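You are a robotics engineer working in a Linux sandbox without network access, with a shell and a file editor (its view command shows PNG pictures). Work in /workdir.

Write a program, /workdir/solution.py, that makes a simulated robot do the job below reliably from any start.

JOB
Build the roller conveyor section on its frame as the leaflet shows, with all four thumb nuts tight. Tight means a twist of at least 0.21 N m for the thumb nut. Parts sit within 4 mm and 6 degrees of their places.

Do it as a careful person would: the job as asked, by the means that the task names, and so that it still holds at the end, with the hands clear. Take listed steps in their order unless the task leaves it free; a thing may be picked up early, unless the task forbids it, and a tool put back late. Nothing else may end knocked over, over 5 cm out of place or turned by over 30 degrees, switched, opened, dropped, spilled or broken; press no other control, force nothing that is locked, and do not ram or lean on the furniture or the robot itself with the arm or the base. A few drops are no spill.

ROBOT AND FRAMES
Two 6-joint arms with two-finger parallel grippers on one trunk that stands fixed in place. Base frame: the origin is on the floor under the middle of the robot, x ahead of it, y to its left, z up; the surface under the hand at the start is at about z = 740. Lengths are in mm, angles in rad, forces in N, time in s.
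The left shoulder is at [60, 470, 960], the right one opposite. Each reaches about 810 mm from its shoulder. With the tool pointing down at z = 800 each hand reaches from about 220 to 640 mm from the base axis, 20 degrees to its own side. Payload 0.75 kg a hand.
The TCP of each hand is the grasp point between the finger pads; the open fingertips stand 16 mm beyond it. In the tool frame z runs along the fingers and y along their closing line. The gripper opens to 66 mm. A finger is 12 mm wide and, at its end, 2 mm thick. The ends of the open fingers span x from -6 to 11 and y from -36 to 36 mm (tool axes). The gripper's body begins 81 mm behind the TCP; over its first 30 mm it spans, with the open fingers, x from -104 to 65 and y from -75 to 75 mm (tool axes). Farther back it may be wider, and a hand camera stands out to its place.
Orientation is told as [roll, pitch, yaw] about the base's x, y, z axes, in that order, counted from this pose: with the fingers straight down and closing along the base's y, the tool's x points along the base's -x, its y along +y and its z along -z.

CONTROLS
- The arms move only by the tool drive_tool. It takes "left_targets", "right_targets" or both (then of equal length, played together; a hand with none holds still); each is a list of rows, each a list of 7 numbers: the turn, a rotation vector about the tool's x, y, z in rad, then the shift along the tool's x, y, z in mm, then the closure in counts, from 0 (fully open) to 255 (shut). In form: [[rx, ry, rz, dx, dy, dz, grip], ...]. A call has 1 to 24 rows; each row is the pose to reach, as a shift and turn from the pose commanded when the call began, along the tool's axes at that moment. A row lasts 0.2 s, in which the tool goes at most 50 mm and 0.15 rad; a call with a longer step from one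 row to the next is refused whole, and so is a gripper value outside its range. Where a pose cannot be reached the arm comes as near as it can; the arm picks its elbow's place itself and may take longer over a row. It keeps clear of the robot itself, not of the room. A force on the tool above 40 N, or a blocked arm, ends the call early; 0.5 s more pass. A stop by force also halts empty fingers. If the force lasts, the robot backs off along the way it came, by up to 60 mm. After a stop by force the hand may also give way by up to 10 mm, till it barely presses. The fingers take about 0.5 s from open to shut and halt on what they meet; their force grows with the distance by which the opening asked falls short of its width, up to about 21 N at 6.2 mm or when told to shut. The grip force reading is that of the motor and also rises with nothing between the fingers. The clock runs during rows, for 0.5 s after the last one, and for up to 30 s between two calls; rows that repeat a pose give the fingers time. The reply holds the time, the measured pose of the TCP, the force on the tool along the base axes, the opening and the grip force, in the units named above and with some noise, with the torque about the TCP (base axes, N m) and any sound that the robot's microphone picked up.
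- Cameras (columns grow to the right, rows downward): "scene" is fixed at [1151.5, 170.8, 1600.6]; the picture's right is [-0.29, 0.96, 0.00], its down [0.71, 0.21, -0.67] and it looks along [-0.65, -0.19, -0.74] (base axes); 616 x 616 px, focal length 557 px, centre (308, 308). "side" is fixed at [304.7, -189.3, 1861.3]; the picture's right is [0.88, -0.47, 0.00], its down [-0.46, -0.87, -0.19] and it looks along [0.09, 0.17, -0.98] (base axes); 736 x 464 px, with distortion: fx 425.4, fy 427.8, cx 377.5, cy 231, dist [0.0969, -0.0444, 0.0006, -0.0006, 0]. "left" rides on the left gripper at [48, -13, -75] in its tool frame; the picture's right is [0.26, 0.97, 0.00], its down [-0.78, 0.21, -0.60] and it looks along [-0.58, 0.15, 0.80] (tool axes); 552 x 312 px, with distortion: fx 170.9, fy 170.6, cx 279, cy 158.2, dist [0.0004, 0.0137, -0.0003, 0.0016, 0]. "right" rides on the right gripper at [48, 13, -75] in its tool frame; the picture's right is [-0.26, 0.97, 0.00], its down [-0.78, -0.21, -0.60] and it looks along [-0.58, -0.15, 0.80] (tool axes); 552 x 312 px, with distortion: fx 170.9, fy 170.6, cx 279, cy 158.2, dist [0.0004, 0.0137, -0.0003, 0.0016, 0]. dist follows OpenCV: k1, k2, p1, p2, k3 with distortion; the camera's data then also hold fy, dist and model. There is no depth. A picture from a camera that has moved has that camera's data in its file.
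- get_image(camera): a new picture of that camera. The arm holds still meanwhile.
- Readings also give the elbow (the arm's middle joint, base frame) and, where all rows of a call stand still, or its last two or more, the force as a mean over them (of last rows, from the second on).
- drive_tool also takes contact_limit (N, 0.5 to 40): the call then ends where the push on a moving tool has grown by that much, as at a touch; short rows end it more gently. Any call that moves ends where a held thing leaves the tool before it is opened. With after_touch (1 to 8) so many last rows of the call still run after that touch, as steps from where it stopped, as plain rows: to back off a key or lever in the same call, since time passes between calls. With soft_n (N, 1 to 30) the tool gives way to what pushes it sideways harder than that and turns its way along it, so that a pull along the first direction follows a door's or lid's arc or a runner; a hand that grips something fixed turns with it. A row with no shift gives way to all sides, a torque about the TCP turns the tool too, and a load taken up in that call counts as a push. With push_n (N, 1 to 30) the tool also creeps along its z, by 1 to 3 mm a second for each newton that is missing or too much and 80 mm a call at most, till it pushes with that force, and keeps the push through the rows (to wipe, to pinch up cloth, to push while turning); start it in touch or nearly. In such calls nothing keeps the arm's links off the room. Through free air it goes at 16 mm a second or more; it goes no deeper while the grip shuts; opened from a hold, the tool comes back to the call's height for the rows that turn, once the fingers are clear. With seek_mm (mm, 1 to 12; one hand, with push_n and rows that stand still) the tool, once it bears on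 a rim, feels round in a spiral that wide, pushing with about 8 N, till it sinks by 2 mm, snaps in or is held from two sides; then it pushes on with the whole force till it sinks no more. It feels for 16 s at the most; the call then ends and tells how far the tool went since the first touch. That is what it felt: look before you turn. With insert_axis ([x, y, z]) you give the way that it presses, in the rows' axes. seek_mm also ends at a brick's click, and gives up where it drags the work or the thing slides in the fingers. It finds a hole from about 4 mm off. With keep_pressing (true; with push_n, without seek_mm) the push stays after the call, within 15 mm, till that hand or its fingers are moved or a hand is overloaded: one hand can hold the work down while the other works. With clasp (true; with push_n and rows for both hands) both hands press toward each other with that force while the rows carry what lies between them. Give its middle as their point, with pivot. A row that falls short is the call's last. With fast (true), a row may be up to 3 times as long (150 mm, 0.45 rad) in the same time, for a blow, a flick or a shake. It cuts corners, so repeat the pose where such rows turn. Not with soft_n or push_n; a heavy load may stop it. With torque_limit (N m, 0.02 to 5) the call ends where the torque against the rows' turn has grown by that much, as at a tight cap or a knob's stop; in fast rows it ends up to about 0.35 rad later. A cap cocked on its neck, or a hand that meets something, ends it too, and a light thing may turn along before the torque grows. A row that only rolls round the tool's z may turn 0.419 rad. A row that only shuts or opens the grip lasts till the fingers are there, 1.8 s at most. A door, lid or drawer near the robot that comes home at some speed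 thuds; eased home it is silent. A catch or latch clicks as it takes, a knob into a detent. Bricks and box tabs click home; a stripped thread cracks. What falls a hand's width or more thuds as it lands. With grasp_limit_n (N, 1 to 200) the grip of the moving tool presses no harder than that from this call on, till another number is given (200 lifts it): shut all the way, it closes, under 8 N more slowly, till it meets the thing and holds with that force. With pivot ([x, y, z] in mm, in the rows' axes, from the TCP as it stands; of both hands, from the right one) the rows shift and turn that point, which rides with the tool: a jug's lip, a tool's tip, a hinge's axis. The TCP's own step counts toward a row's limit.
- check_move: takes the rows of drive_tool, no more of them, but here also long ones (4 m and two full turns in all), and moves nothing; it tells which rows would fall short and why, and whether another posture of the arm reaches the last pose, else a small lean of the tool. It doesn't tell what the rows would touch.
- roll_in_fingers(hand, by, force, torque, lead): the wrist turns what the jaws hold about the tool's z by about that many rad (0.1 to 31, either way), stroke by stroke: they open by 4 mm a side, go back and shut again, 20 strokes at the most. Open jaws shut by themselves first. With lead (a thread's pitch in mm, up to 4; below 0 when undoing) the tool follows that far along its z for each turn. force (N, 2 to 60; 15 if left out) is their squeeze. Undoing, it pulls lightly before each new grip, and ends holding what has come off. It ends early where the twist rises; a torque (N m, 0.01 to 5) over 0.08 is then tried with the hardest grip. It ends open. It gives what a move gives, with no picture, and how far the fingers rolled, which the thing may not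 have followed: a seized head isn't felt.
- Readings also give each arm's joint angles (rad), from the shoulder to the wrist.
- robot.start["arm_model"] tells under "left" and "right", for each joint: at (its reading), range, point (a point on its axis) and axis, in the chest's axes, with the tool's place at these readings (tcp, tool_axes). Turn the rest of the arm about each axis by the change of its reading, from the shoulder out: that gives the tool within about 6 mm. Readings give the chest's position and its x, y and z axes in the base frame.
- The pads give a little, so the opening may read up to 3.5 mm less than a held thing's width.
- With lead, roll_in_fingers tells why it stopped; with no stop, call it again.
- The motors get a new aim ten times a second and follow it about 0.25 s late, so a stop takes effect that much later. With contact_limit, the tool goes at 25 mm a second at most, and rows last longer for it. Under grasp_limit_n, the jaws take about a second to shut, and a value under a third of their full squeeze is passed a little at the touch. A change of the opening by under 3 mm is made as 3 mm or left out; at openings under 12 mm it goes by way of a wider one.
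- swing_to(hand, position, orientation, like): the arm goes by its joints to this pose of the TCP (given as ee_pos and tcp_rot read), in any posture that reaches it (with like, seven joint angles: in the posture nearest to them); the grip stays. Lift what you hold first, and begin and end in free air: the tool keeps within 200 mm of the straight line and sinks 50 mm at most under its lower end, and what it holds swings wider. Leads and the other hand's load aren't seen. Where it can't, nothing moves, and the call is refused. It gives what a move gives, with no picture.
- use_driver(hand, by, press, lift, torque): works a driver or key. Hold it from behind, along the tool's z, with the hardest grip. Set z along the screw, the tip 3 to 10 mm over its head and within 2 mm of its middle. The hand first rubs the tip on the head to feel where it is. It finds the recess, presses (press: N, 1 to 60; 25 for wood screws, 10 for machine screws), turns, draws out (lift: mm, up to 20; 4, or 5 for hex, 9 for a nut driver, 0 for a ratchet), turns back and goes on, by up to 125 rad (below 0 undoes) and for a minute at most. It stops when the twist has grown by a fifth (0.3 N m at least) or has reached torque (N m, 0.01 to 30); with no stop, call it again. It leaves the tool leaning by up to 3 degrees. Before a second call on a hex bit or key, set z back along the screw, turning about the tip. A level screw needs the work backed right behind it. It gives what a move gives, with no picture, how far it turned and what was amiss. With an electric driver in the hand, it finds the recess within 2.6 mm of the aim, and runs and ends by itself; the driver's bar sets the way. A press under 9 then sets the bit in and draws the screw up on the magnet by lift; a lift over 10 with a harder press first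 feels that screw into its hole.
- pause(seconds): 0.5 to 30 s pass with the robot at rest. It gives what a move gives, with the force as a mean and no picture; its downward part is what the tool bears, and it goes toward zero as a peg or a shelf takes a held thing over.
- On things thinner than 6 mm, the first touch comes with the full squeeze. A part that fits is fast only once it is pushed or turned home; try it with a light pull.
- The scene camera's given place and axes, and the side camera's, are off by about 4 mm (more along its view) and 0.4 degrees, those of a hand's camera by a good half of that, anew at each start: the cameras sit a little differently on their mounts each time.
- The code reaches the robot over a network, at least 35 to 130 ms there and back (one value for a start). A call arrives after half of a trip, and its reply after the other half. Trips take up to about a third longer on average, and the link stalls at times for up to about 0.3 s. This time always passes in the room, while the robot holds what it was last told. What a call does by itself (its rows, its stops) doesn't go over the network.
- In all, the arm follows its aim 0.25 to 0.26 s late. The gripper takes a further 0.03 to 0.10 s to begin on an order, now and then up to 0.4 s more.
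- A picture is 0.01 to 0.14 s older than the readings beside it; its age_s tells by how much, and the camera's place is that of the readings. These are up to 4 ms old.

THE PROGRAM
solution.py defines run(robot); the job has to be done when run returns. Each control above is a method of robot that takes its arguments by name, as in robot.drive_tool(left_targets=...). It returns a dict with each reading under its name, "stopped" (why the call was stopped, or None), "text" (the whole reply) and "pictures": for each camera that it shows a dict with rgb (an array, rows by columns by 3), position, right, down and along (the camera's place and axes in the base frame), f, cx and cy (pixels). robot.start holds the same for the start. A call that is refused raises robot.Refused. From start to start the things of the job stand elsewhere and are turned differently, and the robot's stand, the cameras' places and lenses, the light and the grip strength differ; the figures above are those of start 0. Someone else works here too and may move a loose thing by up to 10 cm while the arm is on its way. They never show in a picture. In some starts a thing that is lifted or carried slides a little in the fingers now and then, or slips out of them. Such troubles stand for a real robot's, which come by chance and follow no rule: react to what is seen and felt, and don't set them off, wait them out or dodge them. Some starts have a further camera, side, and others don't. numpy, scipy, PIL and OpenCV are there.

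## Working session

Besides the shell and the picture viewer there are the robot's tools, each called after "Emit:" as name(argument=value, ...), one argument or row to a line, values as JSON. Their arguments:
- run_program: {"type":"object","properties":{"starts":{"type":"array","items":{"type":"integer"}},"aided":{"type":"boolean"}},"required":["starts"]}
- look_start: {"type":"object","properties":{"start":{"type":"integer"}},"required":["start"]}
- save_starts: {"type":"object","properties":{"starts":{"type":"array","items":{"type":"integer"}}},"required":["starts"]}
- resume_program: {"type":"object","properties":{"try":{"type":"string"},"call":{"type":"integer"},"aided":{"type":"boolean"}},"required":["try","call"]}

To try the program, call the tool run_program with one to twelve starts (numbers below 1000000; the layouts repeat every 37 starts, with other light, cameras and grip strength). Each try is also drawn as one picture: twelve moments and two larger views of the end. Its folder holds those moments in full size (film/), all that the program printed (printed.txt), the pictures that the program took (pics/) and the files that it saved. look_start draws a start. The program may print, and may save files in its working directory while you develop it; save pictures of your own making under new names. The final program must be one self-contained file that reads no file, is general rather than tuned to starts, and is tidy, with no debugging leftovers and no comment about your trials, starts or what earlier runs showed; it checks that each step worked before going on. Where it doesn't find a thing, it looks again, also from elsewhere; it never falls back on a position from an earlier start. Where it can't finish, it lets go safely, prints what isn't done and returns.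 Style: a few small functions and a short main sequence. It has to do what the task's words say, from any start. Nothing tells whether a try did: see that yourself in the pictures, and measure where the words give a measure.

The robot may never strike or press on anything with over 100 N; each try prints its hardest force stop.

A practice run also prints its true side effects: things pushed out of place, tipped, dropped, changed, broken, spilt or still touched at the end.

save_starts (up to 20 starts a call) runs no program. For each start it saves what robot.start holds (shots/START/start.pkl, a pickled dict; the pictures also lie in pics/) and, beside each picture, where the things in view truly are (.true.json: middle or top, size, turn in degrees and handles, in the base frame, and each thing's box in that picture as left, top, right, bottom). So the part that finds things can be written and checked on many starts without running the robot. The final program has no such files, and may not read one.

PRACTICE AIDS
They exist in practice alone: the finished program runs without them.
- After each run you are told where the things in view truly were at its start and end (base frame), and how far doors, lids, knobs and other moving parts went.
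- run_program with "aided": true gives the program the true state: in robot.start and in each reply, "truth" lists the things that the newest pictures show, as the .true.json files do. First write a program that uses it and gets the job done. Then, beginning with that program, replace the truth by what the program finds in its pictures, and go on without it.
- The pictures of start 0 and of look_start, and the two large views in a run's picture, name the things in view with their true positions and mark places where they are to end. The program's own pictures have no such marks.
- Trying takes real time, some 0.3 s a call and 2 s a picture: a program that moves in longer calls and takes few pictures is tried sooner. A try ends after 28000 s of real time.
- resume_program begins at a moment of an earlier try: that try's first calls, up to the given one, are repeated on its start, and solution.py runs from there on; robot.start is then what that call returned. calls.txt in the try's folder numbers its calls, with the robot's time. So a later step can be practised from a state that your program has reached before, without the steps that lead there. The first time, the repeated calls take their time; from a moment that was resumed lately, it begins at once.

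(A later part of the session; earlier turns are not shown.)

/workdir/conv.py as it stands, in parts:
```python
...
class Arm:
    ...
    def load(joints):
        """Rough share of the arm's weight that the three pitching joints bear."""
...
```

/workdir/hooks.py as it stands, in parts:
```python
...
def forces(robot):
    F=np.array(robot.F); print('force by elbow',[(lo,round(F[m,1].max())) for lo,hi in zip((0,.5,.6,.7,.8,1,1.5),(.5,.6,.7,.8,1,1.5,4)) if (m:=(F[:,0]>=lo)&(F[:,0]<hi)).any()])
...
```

```bash
cd /workdir; d=runs/054_start85; tail -110 $d/calls.txt | awk '{printf "%s:%.0f%s ", $1,$2,substr($4,1,1)}'; echo; ls $d/pics/*.png | sed 's/.*\///' | sort -n | tail -12 | tr '\n' ' '; python3 - <<'P'
import glob,cv2,numpy as np,json
fs=sorted(glob.glob('/workdir/runs/054_start85/pics/*.png'),key=lambda f:int(f.split('/')[-1].split('_')[0]))[-8:]
ims=[]
for f in fs:
    im=cv2.resize(cv2.imread(f),None,fx=1.3,fy=1.3); j=json.load(open(f[:-3]+'json')); cv2.putText(im,f.split('/')[-1]+str(np.round(j['position'])),(5,20),0,.6,(255,255,255),2); ims.append(im)
cv2.imwrite('/workdir/v/g.png',np.vstack([np.hstack(ims[i:i+2]) for i in range(0,8,2)]))
P
```

```text
778:1302d 779:1304d 780:1308d 781:1308d 782:1310d 783:1310d 784:1312d 785:1315d 786:1316d 787:1317d 788:1321d 789:1322d 790:1326d 791:1327d 792:1328d 793:1332d 794:1333d 795:1334d 796:1340d 797:1341d 798:1343d 799:1346d 800:1348d 801:1351d 802:1352d 803:1353d 804:1357d 805:1358d 806:1364d 807:1364d 808:1366d 809:1370d 810:1371d 811:1373d 812:1374d 813:1375d 814:1376d 815:1377d 816:1378d 817:1378d 818:1379d 819:1380d 820:1381d 821:1382d 822:1383d 823:1384d 824:1386d 825:1388d 826:1393d 827:1394d 828:1394g 829:1400d 830:1401d 831:1401g 832:1403d 833:1404d 834:1404g 835:1406d 836:1407d 837:1408d 838:1411d 839:1416d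 840:1419d 841:1420d 842:1423d 843:1424d 844:1424g 845:1426d 846:1426d 847:1428d 848:1429d 849:1430d 850:1431d 851:1432d 852:1433d 853:1435d 854:1438d 855:1442d 856:1444d 857:1448d 858:1451d 859:1454d 860:1457d 861:1459d 862:1461d 863:1462d 864:1464d 865:1465d 866:1467d 867:1468d 868:1470d 869:1472d 870:1473d 871:1475d 872:1476d 873:1478d 874:1479d 875:1480d 876:1482d 877:1483s 878:1486s 879:1486s 880:1491d 881:1491g 882:1495d 883:1495g 884:1498d 885:1499g 886:1501s 887:1501s 
792_left.png 797_left.png 811_left.png 823_left.png 828_left.png 889_left.png 892_left.png 895_left.png 905_left.png 943_left.png 945_left.png 947_left.png 
```

View /workdir/v/g.png

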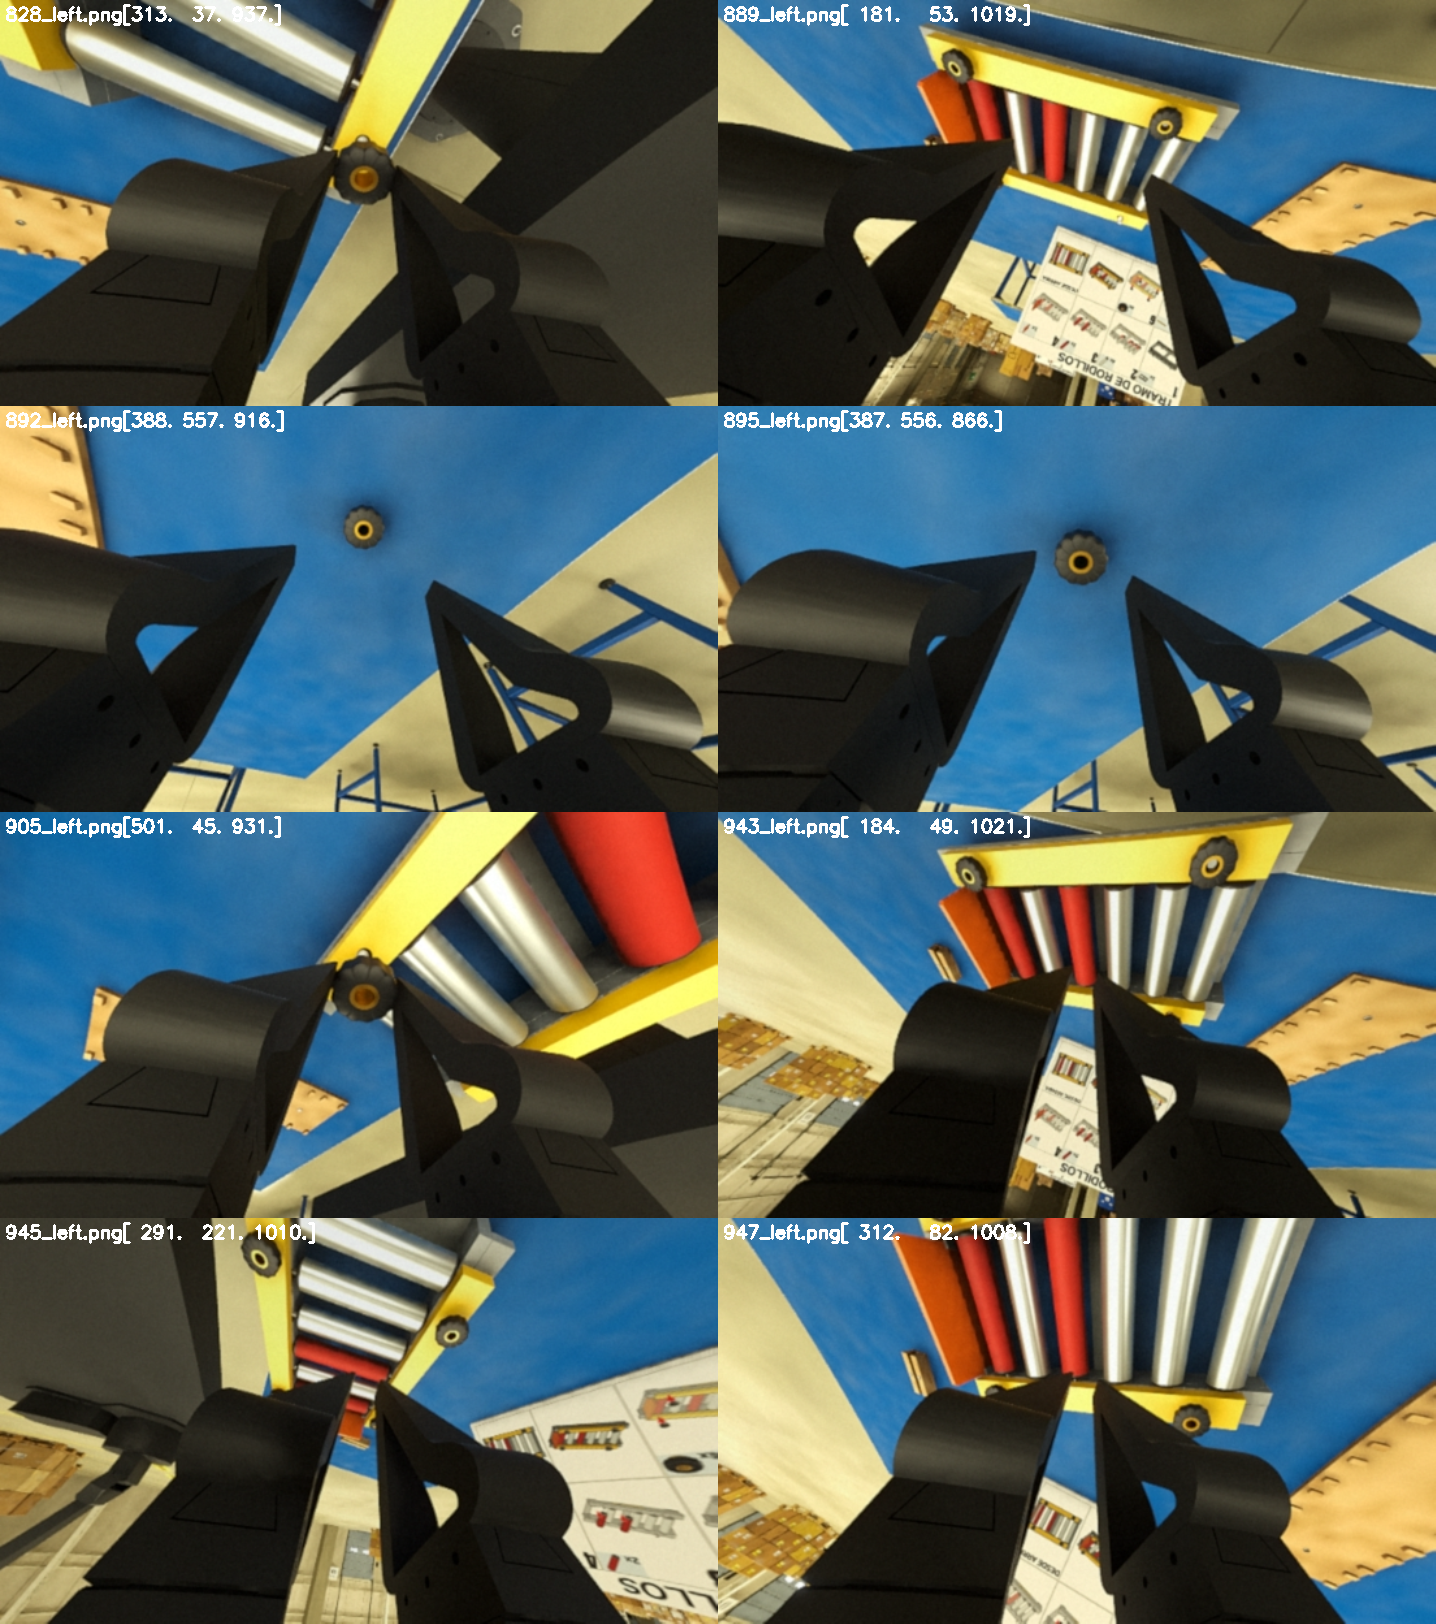

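```bash
cd /workdir; awk '$1>=838 && $1<=878{printf "%s:%.1f%s ", $1,$2-p,substr($4,1,1)} {p=$2}' runs/054_start85/calls.txt; echo; echo ref; awk '$1>=784 && $1<=808{printf "%s:%.1f%s ", $1,$2-p,substr($4,1,1)} {p=$2}' runs/055_start85/calls.txt; echo; grep -a -E '^(789|79[0-9]) ' runs/055_start85/forces.txt | cut -c1-125; cat runs/04[5-9]*/log.txt runs/05[01]*/log.txt runs/055*/log.txt | awk '$2=="pull"{print $3}' | sort -n | tr '\n' ' '
```

```text
838:2.2d 839:5.4d 840:2.7d 841:1.4d 842:2.7d 843:1.0d 844:0.1g 845:1.6d 846:1.0d 847:1.0d 848:1.1d 849:1.0d 850:1.0d 851:1.0d 852:1.0d 853:2.8d 854:3.0d 855:3.1d 856:3.0d 857:3.0d 858:3.2d 859:3.0d 860:3.4d 861:1.8d 862:1.8d 863:1.8d 864:1.6d 865:1.0d 866:1.6d 867:1.7d 868:1.2d 869:2.0d 870:1.6d 871:1.4d 872:1.6d 873:1.9d 874:1.0d 875:1.2d 876:1.7d 877:0.8s 878:2.8s 
ref
784:2.6d 785:1.4d 786:2.4d 787:1.3d 788:0.1g 789:1.6d 790:1.2d 791:2.8d 792:2.9d 793:2.8d 794:3.4d 795:1.8d 796:1.2d 797:1.0d 798:1.9d 799:3.4d 800:1.0d 801:1.0d 802:1.0d 803:1.0d 804:1.1d 805:1.0d 806:1.2d 807:3.4d 808:1.0d 
789 drive l 3 p [469.  79. 845.] F [ 2. -3.  4.] M [0.2 0.2 0. ] w 28.0 q [0.76 0.9  0.85 0.02 1.4  2.78]
790 drive l 2 p [469.  79. 846.] F [ 1. -2. -6.] M [-0.2 -0.2 -0. ] w 28.0 q [0.75 0.9  0.86 0.02 1.39 2.78]
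791 drive l 11 p [466.  75. 835.] F [ 10. -11.  15.] M [0.4 0.1 0. ] w 28.0 q [0.76 0.9  0.88 0.02 1.35 2.79]
792 drive l 11 p [476.  82. 835.] F [ 7. -6. 14.] M [ 0.2  0.3 -0. ] w 28.0 q [0.74 0.92 0.86 0.02 1.36 2.77]
793 drive l 11 p [468.  80. 833.] F [ 12. -13.  14.] M [0.2 0.3 0. ] w 28.0 q [0.76 0.9  0.89 0.02 1.35 2.78]
794 drive l 14 p [468.  80. 831.] F [ 4. -4.  9.] M [-0.1  0.3  0.1] w 28.0 q [ 0.75  0.9   0.9   0.02  1.34 -2.79]
795 drive l 6 p [465.  81. 833.] F [ -7.   7. -16.] M [-0.2 -0.1 -0. ] w 28.0 q [ 0.76  0.9   0.9   0.02  1.36 -2.79]
796 drive l 3 p [467.  81. 831.] F [ 7. -7. 15.] M [0.4 0.3 0. ] w 28.0 q [ 0.76  0.9   0.9   0.02  1.35 -2.79]
797 drive l 2 p [466.  81. 832.] F [-2.  3.  0.] M [-0.1 -0.3  0. ] w 28.0 q [ 0.76  0.9   0.9   0.02  1.35 -2.79]
798 drive l 3 p [466.  80. 832.] F [ 0.  0. -0.] M [0.1 0.  0. ] w 42.0 q [ 0.76  0.9   0.9   0.03  1.35 -2.79]
799 drive l 14 p [468.  80. 834.] F [ 3. -3.  1.] M [0.2 0.2 0. ] w 42.0 q [0.76 0.9  0.89 0.02 1.35 2.79]
-4.84 -3.49 -3.11 -2.89 -2.00 -1.93 -1.72 -1.32 -1.32 -1.12 -1.12 -1.08 -1.06 -0.97 -0.95 -0.74 -0.73 -0.61 -0.61 -0.59 -0.56 -0.48 -0.44 -0.41 -0.11 -0.02 0.31 0.47 0.53 0.57 0.59 0.95 3.42 4.32 4.90 5.39 5.48 5.74 5.93 5.96 6.02 6.04 6.09 6.11 6.15 6.15 6.18 6.27 6.28 6.30 6.35 6.37 6.37 6.46 6.48 6.49 6.50 6.50 6.59 6.61 6.77 6.80 6.80 6.80 6.82 6.83 6.88 6.89 6.89 6.89 6.90 6.90 6.97 7.00 7.11 7.18 7.19 7.21 7.22 7.23 7.24 7.25 7.27 7.28 7.32 7.33 7.41 7.46 7.49 7.60 7.62 7.62 7.63 7.69 7.72 7.73 7.74 7.74 7.78 7.82 7.85 7.91 7.92 7.94 
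```

```bash
cd /workdir; cat > solution.py <<'P'
def run(robot):
    s=robot.start
    print(s['stopped'],[ (k,s[k]) for k in ('left_ee_pos','left_tcp_rot','left_wrist_force','left_moment','left_gripper_width','left_joint angles')])
    r=robot.get_image(camera='left')
    print([(t['name'],t['centre'],t.get('tilt')) for t in r['truth'] if 'nut' in t['name'] or 'bar' in t['name']])
P
```

```text
(no output)
```

Emit:
resume_program(
  try="054_start85",
  call=860,
  aided=true,
)

```text
start 85: the program ran to its end; ended at 1457 s after 1 calls; force stops 0; side effects: lane nut0 is still touched; picture: runs/056_start85/film.png
truly, at the start (base frame, mm): steel roller middle [343.0, 345.0, 761.0], turned 0.0 degrees; steel roller middle [451.0, 345.0, 761.0], turned 180.0 degrees; steel roller middle [499.0, 345.0, 761.0], turned 0.0 degrees; brake roller middle [395.0, 345.0, 761.0], turned 0.0 degrees; steel roller middle [603.0, 345.0, 761.0], turned 0.0 degrees; brake roller middle [551.0, 345.0, 761.0], turned 0.0 degrees; end stop middle [520.0, -315.0, 789.0], turned -90.0 degrees; guide bar middle [449.0, -169.0, 748.0], turned 1.0 degrees; guide bar middle [481.0, -252.0, 748.0], turned -10.0 degrees; thumb nut middle [302.0, 134.0, 748.0], turned 35.0 degrees; thumb nut middle [283.0, 205.0, 748.0], turned -16.0 degrees; thumb nut middle [353.0, -35.0, 748.0], turned -107.0 degrees; thumb nut middle [363.0, 120.0, 748.0], turned 3.0 degrees; conveyor frame middle [500.0, 50.0, 777.0], turned -90.0 degrees
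truly, at the end (base frame, mm): steel roller middle [380.0, 5.0, 780.0], turned 90.0 degrees; steel roller middle [380.0, 55.0, 780.0], turned -90.0 degrees; steel roller middle [380.0, -95.0, 780.0], turned 90.0 degrees; brake roller middle [378.0, -146.0, 780.0], turned 90.0 degrees; steel roller middle [381.0, 104.0, 780.0], turned 90.0 degrees; brake roller middle [379.0, -45.0, 780.0], turned 90.0 degrees; end stop middle [378.0, -182.0, 791.0], turned -90.0 degrees; guide bar middle [290.0, -29.0, 796.0], turned -90.0 degrees; guide bar middle [467.0, -32.0, 796.0], turned -90.0 degrees; thumb nut middle [469.0, 79.0, 819.0], turned -100.0 degrees; thumb nut middle [291.0, 80.0, 812.0], turned 93.0 degrees; thumb nut middle [467.0, -141.0, 812.0], turned -43.0 degrees; thumb nut middle [289.0, -140.0, 812.0], turned 85.0 degrees; conveyor frame middle [379.0, -30.0, 777.0], turned -90.0 degrees; conveyor leaflet middle [784.0, 147.0, 873.0], turned -96.0 degrees
None [('left_ee_pos', [468.1, 80.2, 828.9]), ('left_tcp_rot', [0.025, -0.003, 2.749]), ('left_wrist_force', [-8.4, 8.0, 7.3]), ('left_moment', [-0.2, -0.11, 0.0]), ('left_gripper_width', 28.0), ('left_joint angles', [0.754, 0.899, 0.0, 0.913, 0.024, 1.325, -2.787])]
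[('guide bar', [290.0, -29.0, 796.0], 0), ('guide bar', [467.0, -32.0, 796.0], 0), ('thumb nut', [469.0, 79.0, 819.0], 0), ('thumb nut', [291.0, 80.0, 812.0], 0), ('thumb nut', [467.0, -141.0, 812.0], 0), ('thumb nut', [289.0, -140.0, 812.0], 0)]
```

Emit:
resume_program(
  try="054_start85",
  call=861,
  aided=true,
)

```text
start 85: the program ran to its end; ended at 1459 s after 1 calls; force stops 0; side effects: lane nut0 is still touched; picture: runs/057_start85/film.png
truly, at the start (base frame, mm): steel roller middle [343.0, 345.0, 761.0], turned 0.0 degrees; steel roller middle [451.0, 345.0, 761.0], turned 180.0 degrees; steel roller middle [499.0, 345.0, 761.0], turned 0.0 degrees; brake roller middle [395.0, 345.0, 761.0], turned 0.0 degrees; steel roller middle [603.0, 345.0, 761.0], turned 0.0 degrees; brake roller middle [551.0, 345.0, 761.0], turned 0.0 degrees; end stop middle [520.0, -315.0, 789.0], turned -90.0 degrees; guide bar middle [449.0, -169.0, 748.0], turned 1.0 degrees; guide bar middle [481.0, -252.0, 748.0], turned -10.0 degrees; thumb nut middle [302.0, 134.0, 748.0], turned 35.0 degrees; thumb nut middle [283.0, 205.0, 748.0], turned -16.0 degrees; thumb nut middle [353.0, -35.0, 748.0], turned -107.0 degrees; thumb nut middle [363.0, 120.0, 748.0], turned 3.0 degrees; conveyor frame middle [500.0, 50.0, 777.0], turned -90.0 degrees
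truly, at the end (base frame, mm): steel roller middle [379.0, 5.0, 783.0], turned 82.0 degrees; steel roller middle [379.0, 55.0, 783.0], turned -83.0 degrees; steel roller middle [379.0, -96.0, 783.0], turned 82.0 degrees; brake roller middle [376.0, -146.0, 783.0], turned 82.0 degrees; steel roller middle [381.0, 104.0, 783.0], turned 82.0 degrees; brake roller middle [378.0, -45.0, 783.0], turned 82.0 degrees; end stop middle [377.0, -182.0, 794.0], turned -90.0 degrees; guide bar middle [288.0, -29.0, 796.0], turned -91.0 degrees; guide bar middle [465.0, -32.0, 802.0], turned -91.0 degrees; thumb nut middle [466.0, 79.0, 825.0], turned -100.0 degrees; thumb nut middle [289.0, 81.0, 812.0], turned 93.0 degrees; thumb nut middle [464.0, -141.0, 818.0], turned -43.0 degrees; thumb nut middle [287.0, -139.0, 812.0], turned 85.0 degrees; conveyor frame middle [378.0, -30.0, 780.0], turned -91.0 degrees; conveyor leaflet middle [784.0, 147.0, 873.0], turned -96.0 degrees
None [('left_ee_pos', [465.8, 79.8, 835.5]), ('left_tcp_rot', [0.019, -0.017, 2.74]), ('left_wrist_force', [-8.1, 6.7, -15.2]), ('left_moment', [-0.01, -0.11, -0.06]), ('left_gripper_width', 28.0), ('left_joint angles', [0.757, 0.899, 0.0, 0.89, 0.024, 1.361, -2.791])]
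[('guide bar', [288.0, -29.0, 796.0], 2), ('guide bar', [465.0, -32.0, 802.0], 2), ('thumb nut', [466.0, 79.0, 825.0], 2), ('thumb nut', [289.0, 81.0, 812.0], 2), ('thumb nut', [464.0, -141.0, 818.0], 2), ('thumb nut', [287.0, -139.0, 812.0], 2)]
```

```bash
cd /workdir; for f in runs/050_*/log.txt; do awk '$2=="pull"{printf "%s%s ", (fr?"f":"T"), $3; if(!fr) printf "| "; fr=0} $2=="free"{fr=1} END{print ""}' $f; done
```

```text
f-0.41 f-1.93 T5.96 | f-0.56 f-0.11 T7.25 | f-1.06 f-0.44 T7.28 | f-1.08 f-0.61 T7.18 | 
f-2.00 f-1.32 T7.11 | f-4.84 f-1.32 T7.92 | f-0.73 f0.31 T7.46 | f-3.49 f-0.97 T6.49 | 
f-1.72 f-0.95 T5.48 | f-3.11 f-2.89 T7.94 | f-0.48 f-0.59 T6.11 | f0.47 f0.53 T7.69 | 
f-1.12 f-0.74 T5.74 | f-0.02 f-1.12 T7.74 | f0.59 f0.95 T6.88 | f0.57 f-0.61 T6.37 | 
```

```bash
cd /workdir; python3 - <<'P'
import glob,re,numpy as np
for d in sorted(glob.glob('runs/050_*'))+sorted(glob.glob('runs/051_*')):
    F={}
    for l in open(d+'/forces.txt'):
        m=re.search(r'F \[([^\]]*)\]',l); F[int(l.split()[0])]=[float(x) for x in m.group(1).split()]
    out=[];fr=0
    for l in open(d+'/log.txt'):
        w=l.split()
        if len(w)>1 and w[1]=='free': fr=1
        if len(w)>1 and w[1]=='pull':
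            out.append('%s%.1f/%d%s'%('f' if fr else 'T',float(w[2]),F[int(w[0])][2],'' if fr else ' |')); fr=0
    print(d[5:],' '.join(out))
P
```

```text
050_start63 f-0.4/-9 f-1.9/-8 T6.0/-21 | f-0.6/-6 f-0.1/-6 T7.2/-17 | f-1.1/-6 f-0.4/-6 T7.3/-19 | f-1.1/-6 f-0.6/-6 T7.2/-17 |
050_start64 f-2.0/-7 f-1.3/-7 T7.1/-23 | f-4.8/-4 f-1.3/-5 T7.9/-17 | f-0.7/-7 f0.3/-6 T7.5/-19 | f-3.5/-5 f-1.0/-5 T6.5/-15 |
050_start66 f-1.7/-7 f-0.9/-7 T5.5/-19 | f-3.1/-5 f-2.9/-6 T7.9/-17 | f-0.5/-6 f-0.6/-7 T6.1/-20 | f0.5/-7 f0.5/-6 T7.7/-16 |
050_start67 f-1.1/-7 f-0.7/-7 T5.7/-19 | f-0.0/-7 f-1.1/-7 T7.7/-16 | f0.6/-6 f0.9/-7 T6.9/-16 | f0.6/-8 f-0.6/-6 T6.4/-17 |
051_start103 T6.9/-20 | T7.3/-18 | T6.8/-21 | T6.5/-15 |
051_start68 T7.6/-21 | T7.7/-16 | T6.5/-22 | T7.7/-16 |
051_start69 T6.8/-24 | T7.9/-17 | T7.6/-19 | T7.3/-17 |
051_start70 T6.8/-22 | T6.5/-17 | T6.9/-19 | T7.5/-18 |
051_start71 T6.2/-21 | T7.6/-16 | T7.7/-20 | T6.9/-17 |
051_start72 T6.9/-24 | T6.8/-17 | T7.3/-19 | T6.8/-17 |
051_start73 T5.9/-22 | T6.3/-16 | T5.4/-17 | T7.2/-16 |
051_start74 T7.2/-21 | T7.2/-17 | T6.6/-20 | T7.2/-17 |
051_start78 T6.3/-19 | T3.4/-15 | T6.5/-18 | T4.9/-16 |
051_start86 T7.0/-22 | T7.6/-17 | T6.4/-20 | T7.4/-14 |
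051_start87 T7.8/-20 | T7.8/-14 | T6.8/-20 | T4.3/-16 |
051_start89 T6.2/-20 | T6.2/-18 | T7.2/-23 | T7.8/-17 |
```

```bash
cd /workdir && ls && cat src/k_fit.py && cat src/b_arm.py
```

```text
__pycache__
build.sh
cal1.pkl
cal1.py
cal2.py
cal3.pkl
cal3.py
cal4.py
cal5.pkl
cal5.py
conv.py
crop.py
dev.py
dry.py
dt.py
dt2.pkl
dt2.py
dt3.py
ed.py
exp1.py
exp2.py
exp3.py
explore.py
fallback.py
ff.py
fing.py
fr.py
grav.py
hooks.py
kin.py
lay.py
leaf.py
mont.py
ortho.py
pics
rel_a.py
release.py
rep.sh
runs
sheet.py
shim.py
shots
solution.py
src
start0
stat1.py
t.py
tab.py
trk.py
v


# ---------------------------------------------------------------- fitting parts to the frame

TIGHT = 0.21              # N m
LEAD = 1.25 / (2 * np.pi)      # how far a nut advances for each rad
STARTED = 6.4             # how far above its seat a nut is after its first stroke
ON_STUD = 8.7             # how far above its seat a nut reads when it is pressed on the top of its stud
PULL = 8.0                # how far the hand is told to rise to try a started nut
STROKE = 2.8              # how far the wrist rolls to either side


def over_seat(cell, arm, seat, height):
    return at(z=height) @ cell.frame.pose @ seat @ inverse(arm.grip)


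def off_seat(cell, arm, seat):
    """The held part's offset from a seat."""
    return (arm.pose @ arm.grip - cell.frame.pose @ seat)[:3, 3]


def line_up(cell, arm, seat):
    """Brings the held part to just above where it will meet the frame."""
    height = arm.held.entry + 8
    arm.move(over_seat(cell, arm, seat, height + 14), stride=8)
    see_held(cell, arm)
    arm.move(over_seat(cell, arm, seat, height), stride=8)
    arm.settle(over_seat(cell, arm, seat, height), 0.7)
    LOG('line', off_seat(cell, arm, seat), arm.joints[2])


def lower_into(cell, arm, seat):
    """Lowers the held part by stages and feels round where it catches. Tells whether it went home."""
    entry = arm.held.entry
    line_up(cell, arm, seat)
    for height in np.linspace(entry - 8, -5, int(entry / 10) + 1):
        arm.move(over_seat(cell, arm, seat, height), stride=3, learn=False)
        LOG('lower', height, off_seat(cell, arm, seat))
        if off_seat(cell, arm, seat)[2] > max(height + 6, 2.5):
            arm.seek()
            LOG('seek', off_seat(cell, arm, seat))
            break
    x, y, z = off_seat(cell, arm, seat)
    return np.hypot(x, y) < 5 and z < 3 and holds(arm, arm.held.size[1])


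def turned_as_held(cell, arm, seat):
    return seat @ turn(2, yaw_of(inverse(cell.frame.pose @ seat) @ arm.pose @ arm.grip))


def centre_on_nut(cell, arm, seat, height):
    """Brings the open fingers round the nut; if they have risen off it, from above."""
    seat = turned_as_held(cell, arm, seat)
    if off_seat(cell, arm, seat)[2] > height + 9:
        arm.settle(over_seat(cell, arm, seat, height + 22), 0.9)
    arm.settle(over_seat(cell, arm, seat, height), 0.9)


def touch_stud(cell, arm, seat, aim):
    """Lifts the held nut and sets it down aside from its stud's axis by (x, y). Returns its offset from the seat.

    The hand always comes in from the same side, so that the joints' friction leads it astray alike each time.
    """
    x, y, z = off_seat(cell, arm, seat)
    run_up, high = aim - 6 * arm.chain(arm.joints)[0][:2, 1], max(z, 16)
    way = [at(x, y, z), at(x, y, high), at(*run_up, high), at(*run_up, high), at(*(run_up + aim) / 2, high)]
    path = [arm.reach(shift @ over_seat(cell, arm, seat, 0)) for shift in way + [at(*aim, z) for z in (16, 13, 10, 7, 4, 2, 2)]]
    arm.play(arm.aims(path[1:], path[0]))
    LOG('touch', aim, off_seat(cell, arm, seat))
    return off_seat(cell, arm, seat)


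def gauge_nut(cell, arm, seat, aim):
    """The camera tells in which direction the held nut is, and a touch on the stud how far. Returns how the touch strayed."""
    touch, nut = touch_stud(cell, arm, seat, aim), arm.pose @ arm.grip
    sight = (nut @ at(z=7.5) - arm.eye(arm.pose))[:3, 3]
    arm.grip = inverse(arm.pose) @ at(*sight / sight[2] * (ON_STUD - touch[2])) @ nut
    return touch[:2] - aim


def check_grip(arm, within):
    if np.linalg.norm(step_between(grip_of(arm.held), arm.grip) * [40, 40, 0, 1, 1, 0.6]) > within:
        raise Trouble('the thumb nut has slid too far in the fingers')


def withstands_pull(arm):
    """Tries to raise the hand a little, and comes back. Tells whether it was held down."""
    low, high = arm.pose, at(z=PULL) @ arm.pose
    arm.move(high, stride=2, learn=False)
    shortfall = high[2, 3] - arm.pose[2, 3]
    LOG('pull', shortfall, (arm.pose - high)[:2, 3])
    arm.move(low, stride=2, learn=False)
    return shortfall > 2.2


def catches_thread(cell, arm, seat):
    """Turns the pressed nut by a stroke. Tells whether the thread holds it."""
    before = off_seat(cell, arm, seat)
    if arm.roll(STROKE - arm.wrist):
        raise Trouble('the hand was disturbed as it started a thumb nut')
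    LOG('catch', before, off_seat(cell, arm, seat))
    return withstands_pull(arm)


def set_on_stud(cell, arm, seat):
    """Feels the stud's top with the held nut, tries the likeliest places till it sinks, and starts it. Tells whether it did."""
    arm.roll(-STROKE - arm.wrist)
    seat = turned_as_held(cell, arm, seat)
    line_up(cell, arm, seat)
    check_grip(arm, 8)
    drift = np.mean([gauge_nut(cell, arm, seat, aside * arm.pose[:2, 1]) for aside in (5.5, -5.5)], 0)
    LOG('gauged', step_between(grip_of(arm.held), arm.grip), arm.pose[:2, 0], drift)
    check_grip(arm, 4)
    spots, top = grid(steps(5, 0.5), steps(5, 0.5)), ON_STUD
    chance = np.exp(-(spots ** 2).sum(1) / 6)
    for _ in range(16):
        spot = spots[chance.argmax()]
        touch = touch_stud(cell, arm, seat, spot - drift)
        if abs(touch[2] - top) > 1.3:
            return touch[2] < top and catches_thread(cell, arm, seat)
        chance *= 1 - 0.9 * np.exp(-((spots - touch[:2]) ** 2).sum(1) / 1.5)
        drift += 0.3 * (touch[:2] - spot)
        top += 0.3 * (touch[2] - top)
    return False


def take_anew(cell, arm, seat):
    """Opens the fingers, rolls the hand back and takes the nut again. Where the stud has drawn the hand tells where the frame is."""
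    nut = arm.held
    arm.grip = grip_of(nut)
    cell.set_frame(at(*0.6 * off_seat(cell, arm, seat)[:2]) @ cell.frame.pose)
    arm.relax()
    arm.set_fingers(nut.size[1] + 12)
    arm.roll(-STROKE - arm.wrist)
    centre_on_nut(cell, arm, seat, nut.seat[2, 3] - seat[2, 3])
    arm.set_fingers(0)
    if not holds(arm, nut.size[1]):
        raise Trouble('a thumb nut does not sit straight on its stud')


def turn_nut(arm, seat, angle, **options):
    """Turns the held nut on and keeps count of its height. Tells whether the twist stopped the hand."""
    nut, start = arm.held, arm.wrist
    stopped = arm.roll(angle, **options)
    nut.seat = at(z=max(nut.seat[2, 3] - seat[2, 3] - LEAD * (arm.wrist - start), 0)) @ seat
    if stopped and 'torque' not in stopped or not holds(arm, nut.size[1]):
        raise Trouble('the hand was disturbed as it turned a thumb nut')
    return bool(stopped)


def run_down(cell, arm, seat):
    """Spins the started nut, stroke by stroke, till it is nearly on the bar. Returns the twist that reads when it runs free."""
    idle = [0.0]
    while (free := (arm.held.seat[2, 3] - seat[2, 3]) / LEAD - 1) > 0.2:
        take_anew(cell, arm, seat)
        if turn_nut(arm, seat, min(free, 2 * STROKE), torque_limit=0.15):
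            break
        idle.append(arm.twist)
        LOG('stroke', arm.held.seat[2, 3] - seat[2, 3], arm.twist, arm.width, off_seat(cell, arm, seat))
    return np.median(idle)


def is_tight(twists):
    """Single readings are noisy and a weak grip slips early, so the more readings agree, the less margin is asked."""
    return any(sum(twists[-count:]) / count > margin * TIGHT for count, margin in ((3, 1.6), (6, 1.4), (10, 1.15)))


def tighten(cell, arm, seat):
    """Runs the held nut down, then turns it on by ever smaller steps till the twist is well over what is asked."""
    nut, idle, twists = arm.held, run_down(cell, arm, seat), [0.0]
    while not is_tight(twists):
        if len(twists) > 90:
            raise Trouble('a thumb nut does not get tight')
        if arm.wrist > STROKE - 0.1 or arm.width < nut.size[1] - 3:
            take_anew(cell, arm, seat)
        turn_nut(arm, seat, np.clip(0.6 * (1.6 * TIGHT - twists[-1]), 0.04, 0.2))
        twists.append(arm.twist - idle)
    LOG('tighten', ' '.join('%.2f' % twist for twist in twists), '|', idle, arm.wrist, arm.width)
    nut.seat, nut.needs_turning = seat, False


def put_in_frame(cell, arm, seat):
    """Puts the held part into its seat; where it catches, lifts it and lines it up anew."""
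    part = arm.held
    part.bound_for = at(z=STARTED * part.needs_turning) @ seat
    for _ in range(4):
        spin = best_spin(cell, arm, part, cell.frame.pose @ seat, arm.grip)[1]
        if spin is None:
            raise Trouble(f'the {part.name} sits too far askew in the fingers')
        carry(cell, arm, arm.raised(over_seat(cell, arm, seat @ spin, 0), TABLE + seat[2, 3] + part.pinch + part.entry + 45))
        if (set_on_stud if part.needs_turning else lower_into)(cell, arm, seat @ spin):
            part.seat = part.bound_for
            return
        arm.move(at(z=part.entry + 15 - off_seat(cell, arm, seat)[2]) @ arm.pose, stride=5, learn=False)
        cell.sight_frame(arm, 4)
    raise Trouble(f'the {part.name} does not go into its place')


def leave_in_frame(cell, arm):
    """Lets go of a part and looks whether it lies in its seat."""
    part = arm.held
    let_go(arm, best_opening(cell, arm, part, arm.pose))
    arm.opening = OPEN
    if not cell.check_seats([part]):
        raise Trouble(f'the {part.name} does not lie in its place')

# ---------------------------------------------------------------- arms

LINKS = [(0, 0, 0), (0, 0, 0), (59.55, 0, 300), (0, 0, 300), (0, 0, 0), (0, 0, 0)]
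JOINT_AXES = [2, 1, 1, 2, 1, 2]
HAND_LENGTH = 199.7
JOINT_LOW = np.array([-2.9, -1.7, 0.42, -2.9, 0.2, -3.0])
JOINT_HIGH = np.array([2.9, 1.205, 3.0, 2.9, 2.15, 3.0])
JOINT_STRIDE = np.array([0.07, 0.07, 0.07, 0.11, 0.11, 0.13])
# Spread of an arm's unknown errors: joint zeros, sag, camera mount, shoulder mount.
ERROR_SPREAD = np.repeat([0.02, 0.05, 0.01, 0.004, 2.5, 0.005, 5.0], 3)
SAGGING = [1, 2, 4]
OPEN = 66.0
TRAVEL = 915.0


class Arm:
    """One arm. Poses are true ones: its calibrated errors and joint friction are allowed for."""

    def __init__(self, robot, name):
        self.robot, self.name = robot, name
        self.side = 1 if name == 'left' else -1
        self.shoulder = at(60, 470 * self.side, 960)
        self.signs = np.array([-self.side, 1, 1, -self.side, 1, -self.side])
        self.errors = np.zeros(len(ERROR_SPREAD))
        self.way = np.zeros(6)
        self.extra_lag = np.zeros((2, 6))
        self.opening = OPEN
        self.held = self.grip = None      # the part in the hand, and its pose in the tool's axes
        self.parked = False
        self.astray = 0.0                 # after a stop: the share of a miss that is put down to the commanded pose
        self.read(robot.start)
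        self.commanded = self.chain(self.joints)[-1]
        self.mount = inverse(self.commanded) @ camera_pose(robot.start['pictures'][name])

    def chain(self, joints):
        """Ideal poses of the six joints and of the tool."""
        poses = [self.shoulder]
        for link, axis, angle in zip(LINKS, JOINT_AXES, joints * self.signs):
            poses.append(poses[-1] @ at(*link) @ turn(axis, angle))
        return poses[1:] + [poses[-1] @ at(z=HAND_LENGTH)]

    def joint_twists(self, chain):
        return np.array([sign * np.r_[pose[:3, axis], np.cross(pose[:3, 3], pose[:3, axis])]
                         for pose, axis, sign in zip(chain, JOINT_AXES, self.signs)])

    @staticmethod
    def load(joints):
        """Rough share of the arm's weight that the three pitching joints bear."""
        _, lift, elbow, roll, wrist, _ = joints
        sine, cosine = np.sin(lift + elbow), np.cos(lift + elbow)
        hand = sine * np.cos(wrist) + cosine * np.cos(roll) * np.sin(wrist)
        forearm = 0.975 * sine + 0.175 * hand
        return np.array([0.131 * np.cos(lift) + 0.66 * np.sin(lift) + 0.4 * forearm, forearm,
                         cosine * np.sin(wrist) + sine * np.cos(roll) * np.cos(wrist)])

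    def bend(self, joints):
        return self.errors[:6] + (self.errors[6:9] * self.load(joints.T).T) @ np.eye(6)[SAGGING]

    def base(self):
        return self.shoulder @ from_step(self.errors[15:]) @ inverse(self.shoulder)

    @property
    def pose(self):
        return self.base() @ self.chain(self.joints + self.bend(self.joints))[-1]

    def eye(self, tool):
        return tool @ self.mount @ from_step(self.errors[9:15])

    def camera(self, joints):
        """The camera's pose at these readings, and how it moves with each of the arm's errors."""
        chain = [self.base() @ pose for pose in self.chain(joints + self.bend(joints))]
        camera, turns = self.eye(chain[-1]), self.joint_twists(chain)
        return camera, np.vstack([turns, turns[SAGGING] * self.load(joints)[:, None],
                                  twists_of(camera), twists_of(self.shoulder)])

    def solve_all(self, poses):
        """The joint readings that put the tool at each of some poses, and which of these are in reach."""
        local = inverse(self.base() @ self.shoulder) @ poses
        x, y, z = (local[:, :3, 3] - HAND_LENGTH * local[:, :3, 2]).T
        upper, lower, crook = np.hypot(59.55, 300), 300, np.arctan2(59.55, 300)
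        cosine = np.clip((x * x + y * y + z * z - upper ** 2 - lower ** 2) / (2 * upper * lower), -1, 1)
        swing, fold = np.arctan2(y, x), np.arccos(cosine)
        lift = np.arctan2(np.hypot(x, y), z) - np.arctan2(lower * np.sin(fold), upper + lower * cosine)
        wrist = Rotation.from_euler('zy', -np.c_[swing, lift + fold]).as_matrix() @ local[:, :3, :3]
        joints = self.signs * np.c_[swing, lift - crook, fold + crook, np.arctan2(wrist[:, 1, 2], wrist[:, 0, 2]),
                                    np.arccos(np.clip(wrist[:, 2, 2], -1, 1)), np.arctan2(wrist[:, 2, 1], -wrist[:, 2, 0])]
        joints -= self.bend(joints - self.errors[:6])
        return joints, ((joints > JOINT_LOW) & (joints < JOINT_HIGH)).all(1)

    def solve(self, pose):
        """Joint readings that put the tool at a pose; None if it is out of reach."""
        joints, in_reach = self.solve_all(pose[None])
        return joints[0] if in_reach[0] else None

    def read(self, reply):
        """Takes in a reply. The tool's position is read more finely than the joints, so both count."""
        joints = np.delete(np.array(reply[self.name + '_joint angles'], float), 2)
        chain = self.chain(joints)
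        told = at(*reply[self.name + '_ee_pos'])
        told[:3, :3] = Rotation.from_euler('xyz', reply[self.name + '_tcp_rot']).as_matrix()
        weight = np.repeat([0.5, 0.01], 3)
        slope = twists_in(chain[-1], self.joint_twists(chain)) * weight
        miss = step_between(chain[-1], told @ DOWN) * weight
        self.joints = joints + np.linalg.solve(slope @ slope.T + np.eye(6), slope @ miss)
        self.width = reply[self.name + '_gripper_width']
        self.twist = -chain[-1][:3, 2] @ reply[self.name + '_moment']

    def lag(self, joints):
        """How far each joint comes to rest from its aim when it has last moved in self.way; if 0, midway between."""
        shoulder = self.load(joints)[0]
        rising, falling = self.extra_lag + np.array([[-3.4, -4.5 + 10 * shoulder, -3.5, -4.2, -4.8, -5.3],
                                                     [3.4, 13 + 40 * shoulder, 14, 3.8, 4.6, 5.3]]) / 1000
        return (rising + falling) / 2 + self.way * (rising - falling) / 2

    def aims(self, path, start=None):
        """The poses to command so that the joints follow a path from where they are, or from a start."""
        aims, last, self.way = [], self.joints if start is None else start, np.zeros(6)
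        for joints in path:
            moves = abs(joints - last) > 5e-4
            self.way = np.where(moves, np.sign(joints - last), self.way)
            last = np.where(moves, joints, last)
            aims.append(self.chain(joints - self.lag(joints))[-1])
        return aims

    def rows(self, aims):
        closure = float(np.clip(255 * (1 - self.opening / OPEN), 0, 255))
        return {self.name + '_targets': [[*map(float, step_between(self.commanded, aim)), closure] for aim in aims]}

    def arrive(self, reply, aim):
        self.read(reply)
        self.commanded = aim
        if reply['stopped']:
            self.lose_aim()

    def drive(self, aims, **options):
        """One call of the drive. Tells why it was stopped, if it was."""
        reply = self.robot.drive_tool(**self.rows(aims), **options)
        self.arrive(reply, aims[-1])
        return reply['stopped']

    def play(self, aims):
        """Commands the poses, in rows short enough to be taken."""
        steps = []
        for first, second in zip([self.commanded] + aims, aims):
            step = step_between(first, second)
            count = int(max(np.linalg.norm(step[:3]) / 0.14, np.linalg.norm(step[3:]) / 48)) + 1
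            steps += [first @ from_step(step * (k + 1) / count) for k in range(count)]
        for first in range(0, len(steps), 24):
            stopped = self.drive(steps[first:first + 24])
            if stopped:
                raise Trouble(f'the {self.name} arm was stopped: {stopped}')

    def lose_aim(self):
        self.commanded, self.astray = self.chain(self.joints)[-1], 0.7

    def eased(self, path):
        """A joint path with points put in wherever a joint would have to hurry."""
        points = []
        for first, second in zip([self.joints] + path, path):
            count = int(max(abs(second - first) / JOINT_STRIDE)) + 1
            points += [first + (second - first) * (k + 1) / count for k in range(count)]
        return points

    def follow(self, path, learn=True):
        """Moves along a joint path; in free air the miss at its end tells the friction."""
        aims = self.aims(self.eased(path))
        self.play(aims + aims[-1:])
        if learn and self.astray:
            self.commanded = self.commanded @ from_step(self.astray * step_between(self.chain(path[-1])[-1], self.chain(self.joints)[-1]))
            self.astray *= 0.6
        elif learn:
            miss = np.clip(self.joints - path[-1], -0.01, 0.01)
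            self.extra_lag[(self.way < 0).astype(int), range(6)] += 0.25 * miss * abs(self.way)
            self.extra_lag = np.clip(self.extra_lag, -0.02, 0.02)

    def reach(self, pose):
        joints = self.solve(pose)
        if joints is None:
            raise Trouble(f'the {self.name} arm cannot reach {pose[:3, 3].round()}')
        return joints

    def line(self, pose, stride=20.0):
        """The joint path that takes the wrist straight to where it belongs for a pose."""
        wrist, end = self.pose @ at(z=-HAND_LENGTH), self.reach(pose)
        step = step_between(wrist, pose @ at(z=-HAND_LENGTH))
        count = int(max(np.linalg.norm(step[3:]), 250 * np.linalg.norm(step[:3])) / stride) + 1
        path = [self.solve(wrist @ from_step(step * k / count) @ at(z=HAND_LENGTH)) for k in range(1, count)]
        return [joints for joints in path if joints is not None] + [end]

    def move(self, pose, stride=20.0, learn=True):
        self.follow(self.line(pose, stride), learn)

    def settle(self, pose, within=0.6):
        """Corrects till the tool is at the pose, asking less each time; a turn counts by what it does 100 mm away, height by a third."""
        for tolerance in within * np.array([1, 1, 1, 1.1, 1.3, 1.5, 1.8, 2.2, 2.7]):
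            tilt, miss = step_between(self.pose, pose)[:3], (pose - self.pose)[:3, 3] * [1, 1, 1 / 3]
            if max(100 * np.linalg.norm(tilt), np.linalg.norm(miss)) < tolerance:
                break
            self.follow([self.reach(pose)])
        else:
            LOG('unsettled', self.name, step_between(self.pose, pose), self.joints, self.astray)

    def set_fingers(self, opening):
        self.opening = opening
        self.play(self.aims([self.joints]) * 3)

    def relax(self):
        """Takes the pressure off whatever the hand bears on."""
        self.follow([self.joints], learn=False)

    def seek(self):
        """Presses down and feels round for a way in."""
        self.drive([self.commanded] * 2, push_n=8, seek_mm=4, insert_axis=(-self.pose[2, :3]).tolist())
        self.lose_aim()

    @property
    def wrist(self):
        """How far the hand is rolled about its z."""
        return self.signs[5] * self.joints[5]

    def roll(self, angle, **options):
        """Rolls the hand about its z. Tells why it was stopped, if it was."""
        count = int(abs(angle) / 0.4) + 1
        return self.drive([self.commanded @ turn(2, angle * (k + 1) / count) for k in range(count)], **options)

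    def raised(self, pose, height):
        """The pose at another height, drawn towards the shoulder as far as is needed to reach it with ease."""
        pose = at(z=height - pose[2, 3]) @ pose
        inward = np.r_[(self.shoulder - pose)[:2, 3], 0]
        for share in np.arange(0, 0.5, 0.005):
            joints = self.solve(at(*share * inward) @ pose)
            if joints is not None and joints[2] > 0.7:
                return at(*share * inward) @ pose
        return pose

    def rise(self):
        if self.pose[2, 3] < TRAVEL - 15:
            self.move(self.raised(self.pose, TRAVEL))
        if self.astray:
            self.swing(np.clip(self.joints, JOINT_LOW, JOINT_HIGH))

    def travel(self, pose):
        """Goes to a pose by way of the height at which nothing stands."""
        self.rise()
        over = self.raised(pose, max(TRAVEL, pose[2, 3]))
        self.follow(self.line(over) if self.held else [self.reach(over)])
        if pose[2, 3] < TRAVEL:
            self.move(pose)
        self.parked = False

    def swing(self, joints):
        """Lets the robot find its own way to a posture, which also fixes the commanded pose anew."""
        aim = self.chain(joints)[-1]
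        orientation = Rotation.from_matrix((aim @ DOWN)[:3, :3]).as_euler('xyz')
        self.read(self.robot.swing_to(hand=self.name, position=aim[:3, 3].tolist(), orientation=orientation.tolist(),
                                      like=np.insert(joints, 2, 0).tolist()))
        self.commanded, self.astray = aim, 0.0

    def park(self):
        """Swings the hand out of the way."""
        self.rise()
        self.swing(self.reach(at(300, 480 * self.side, 1030) @ DOWN))
        self.parked = True
```

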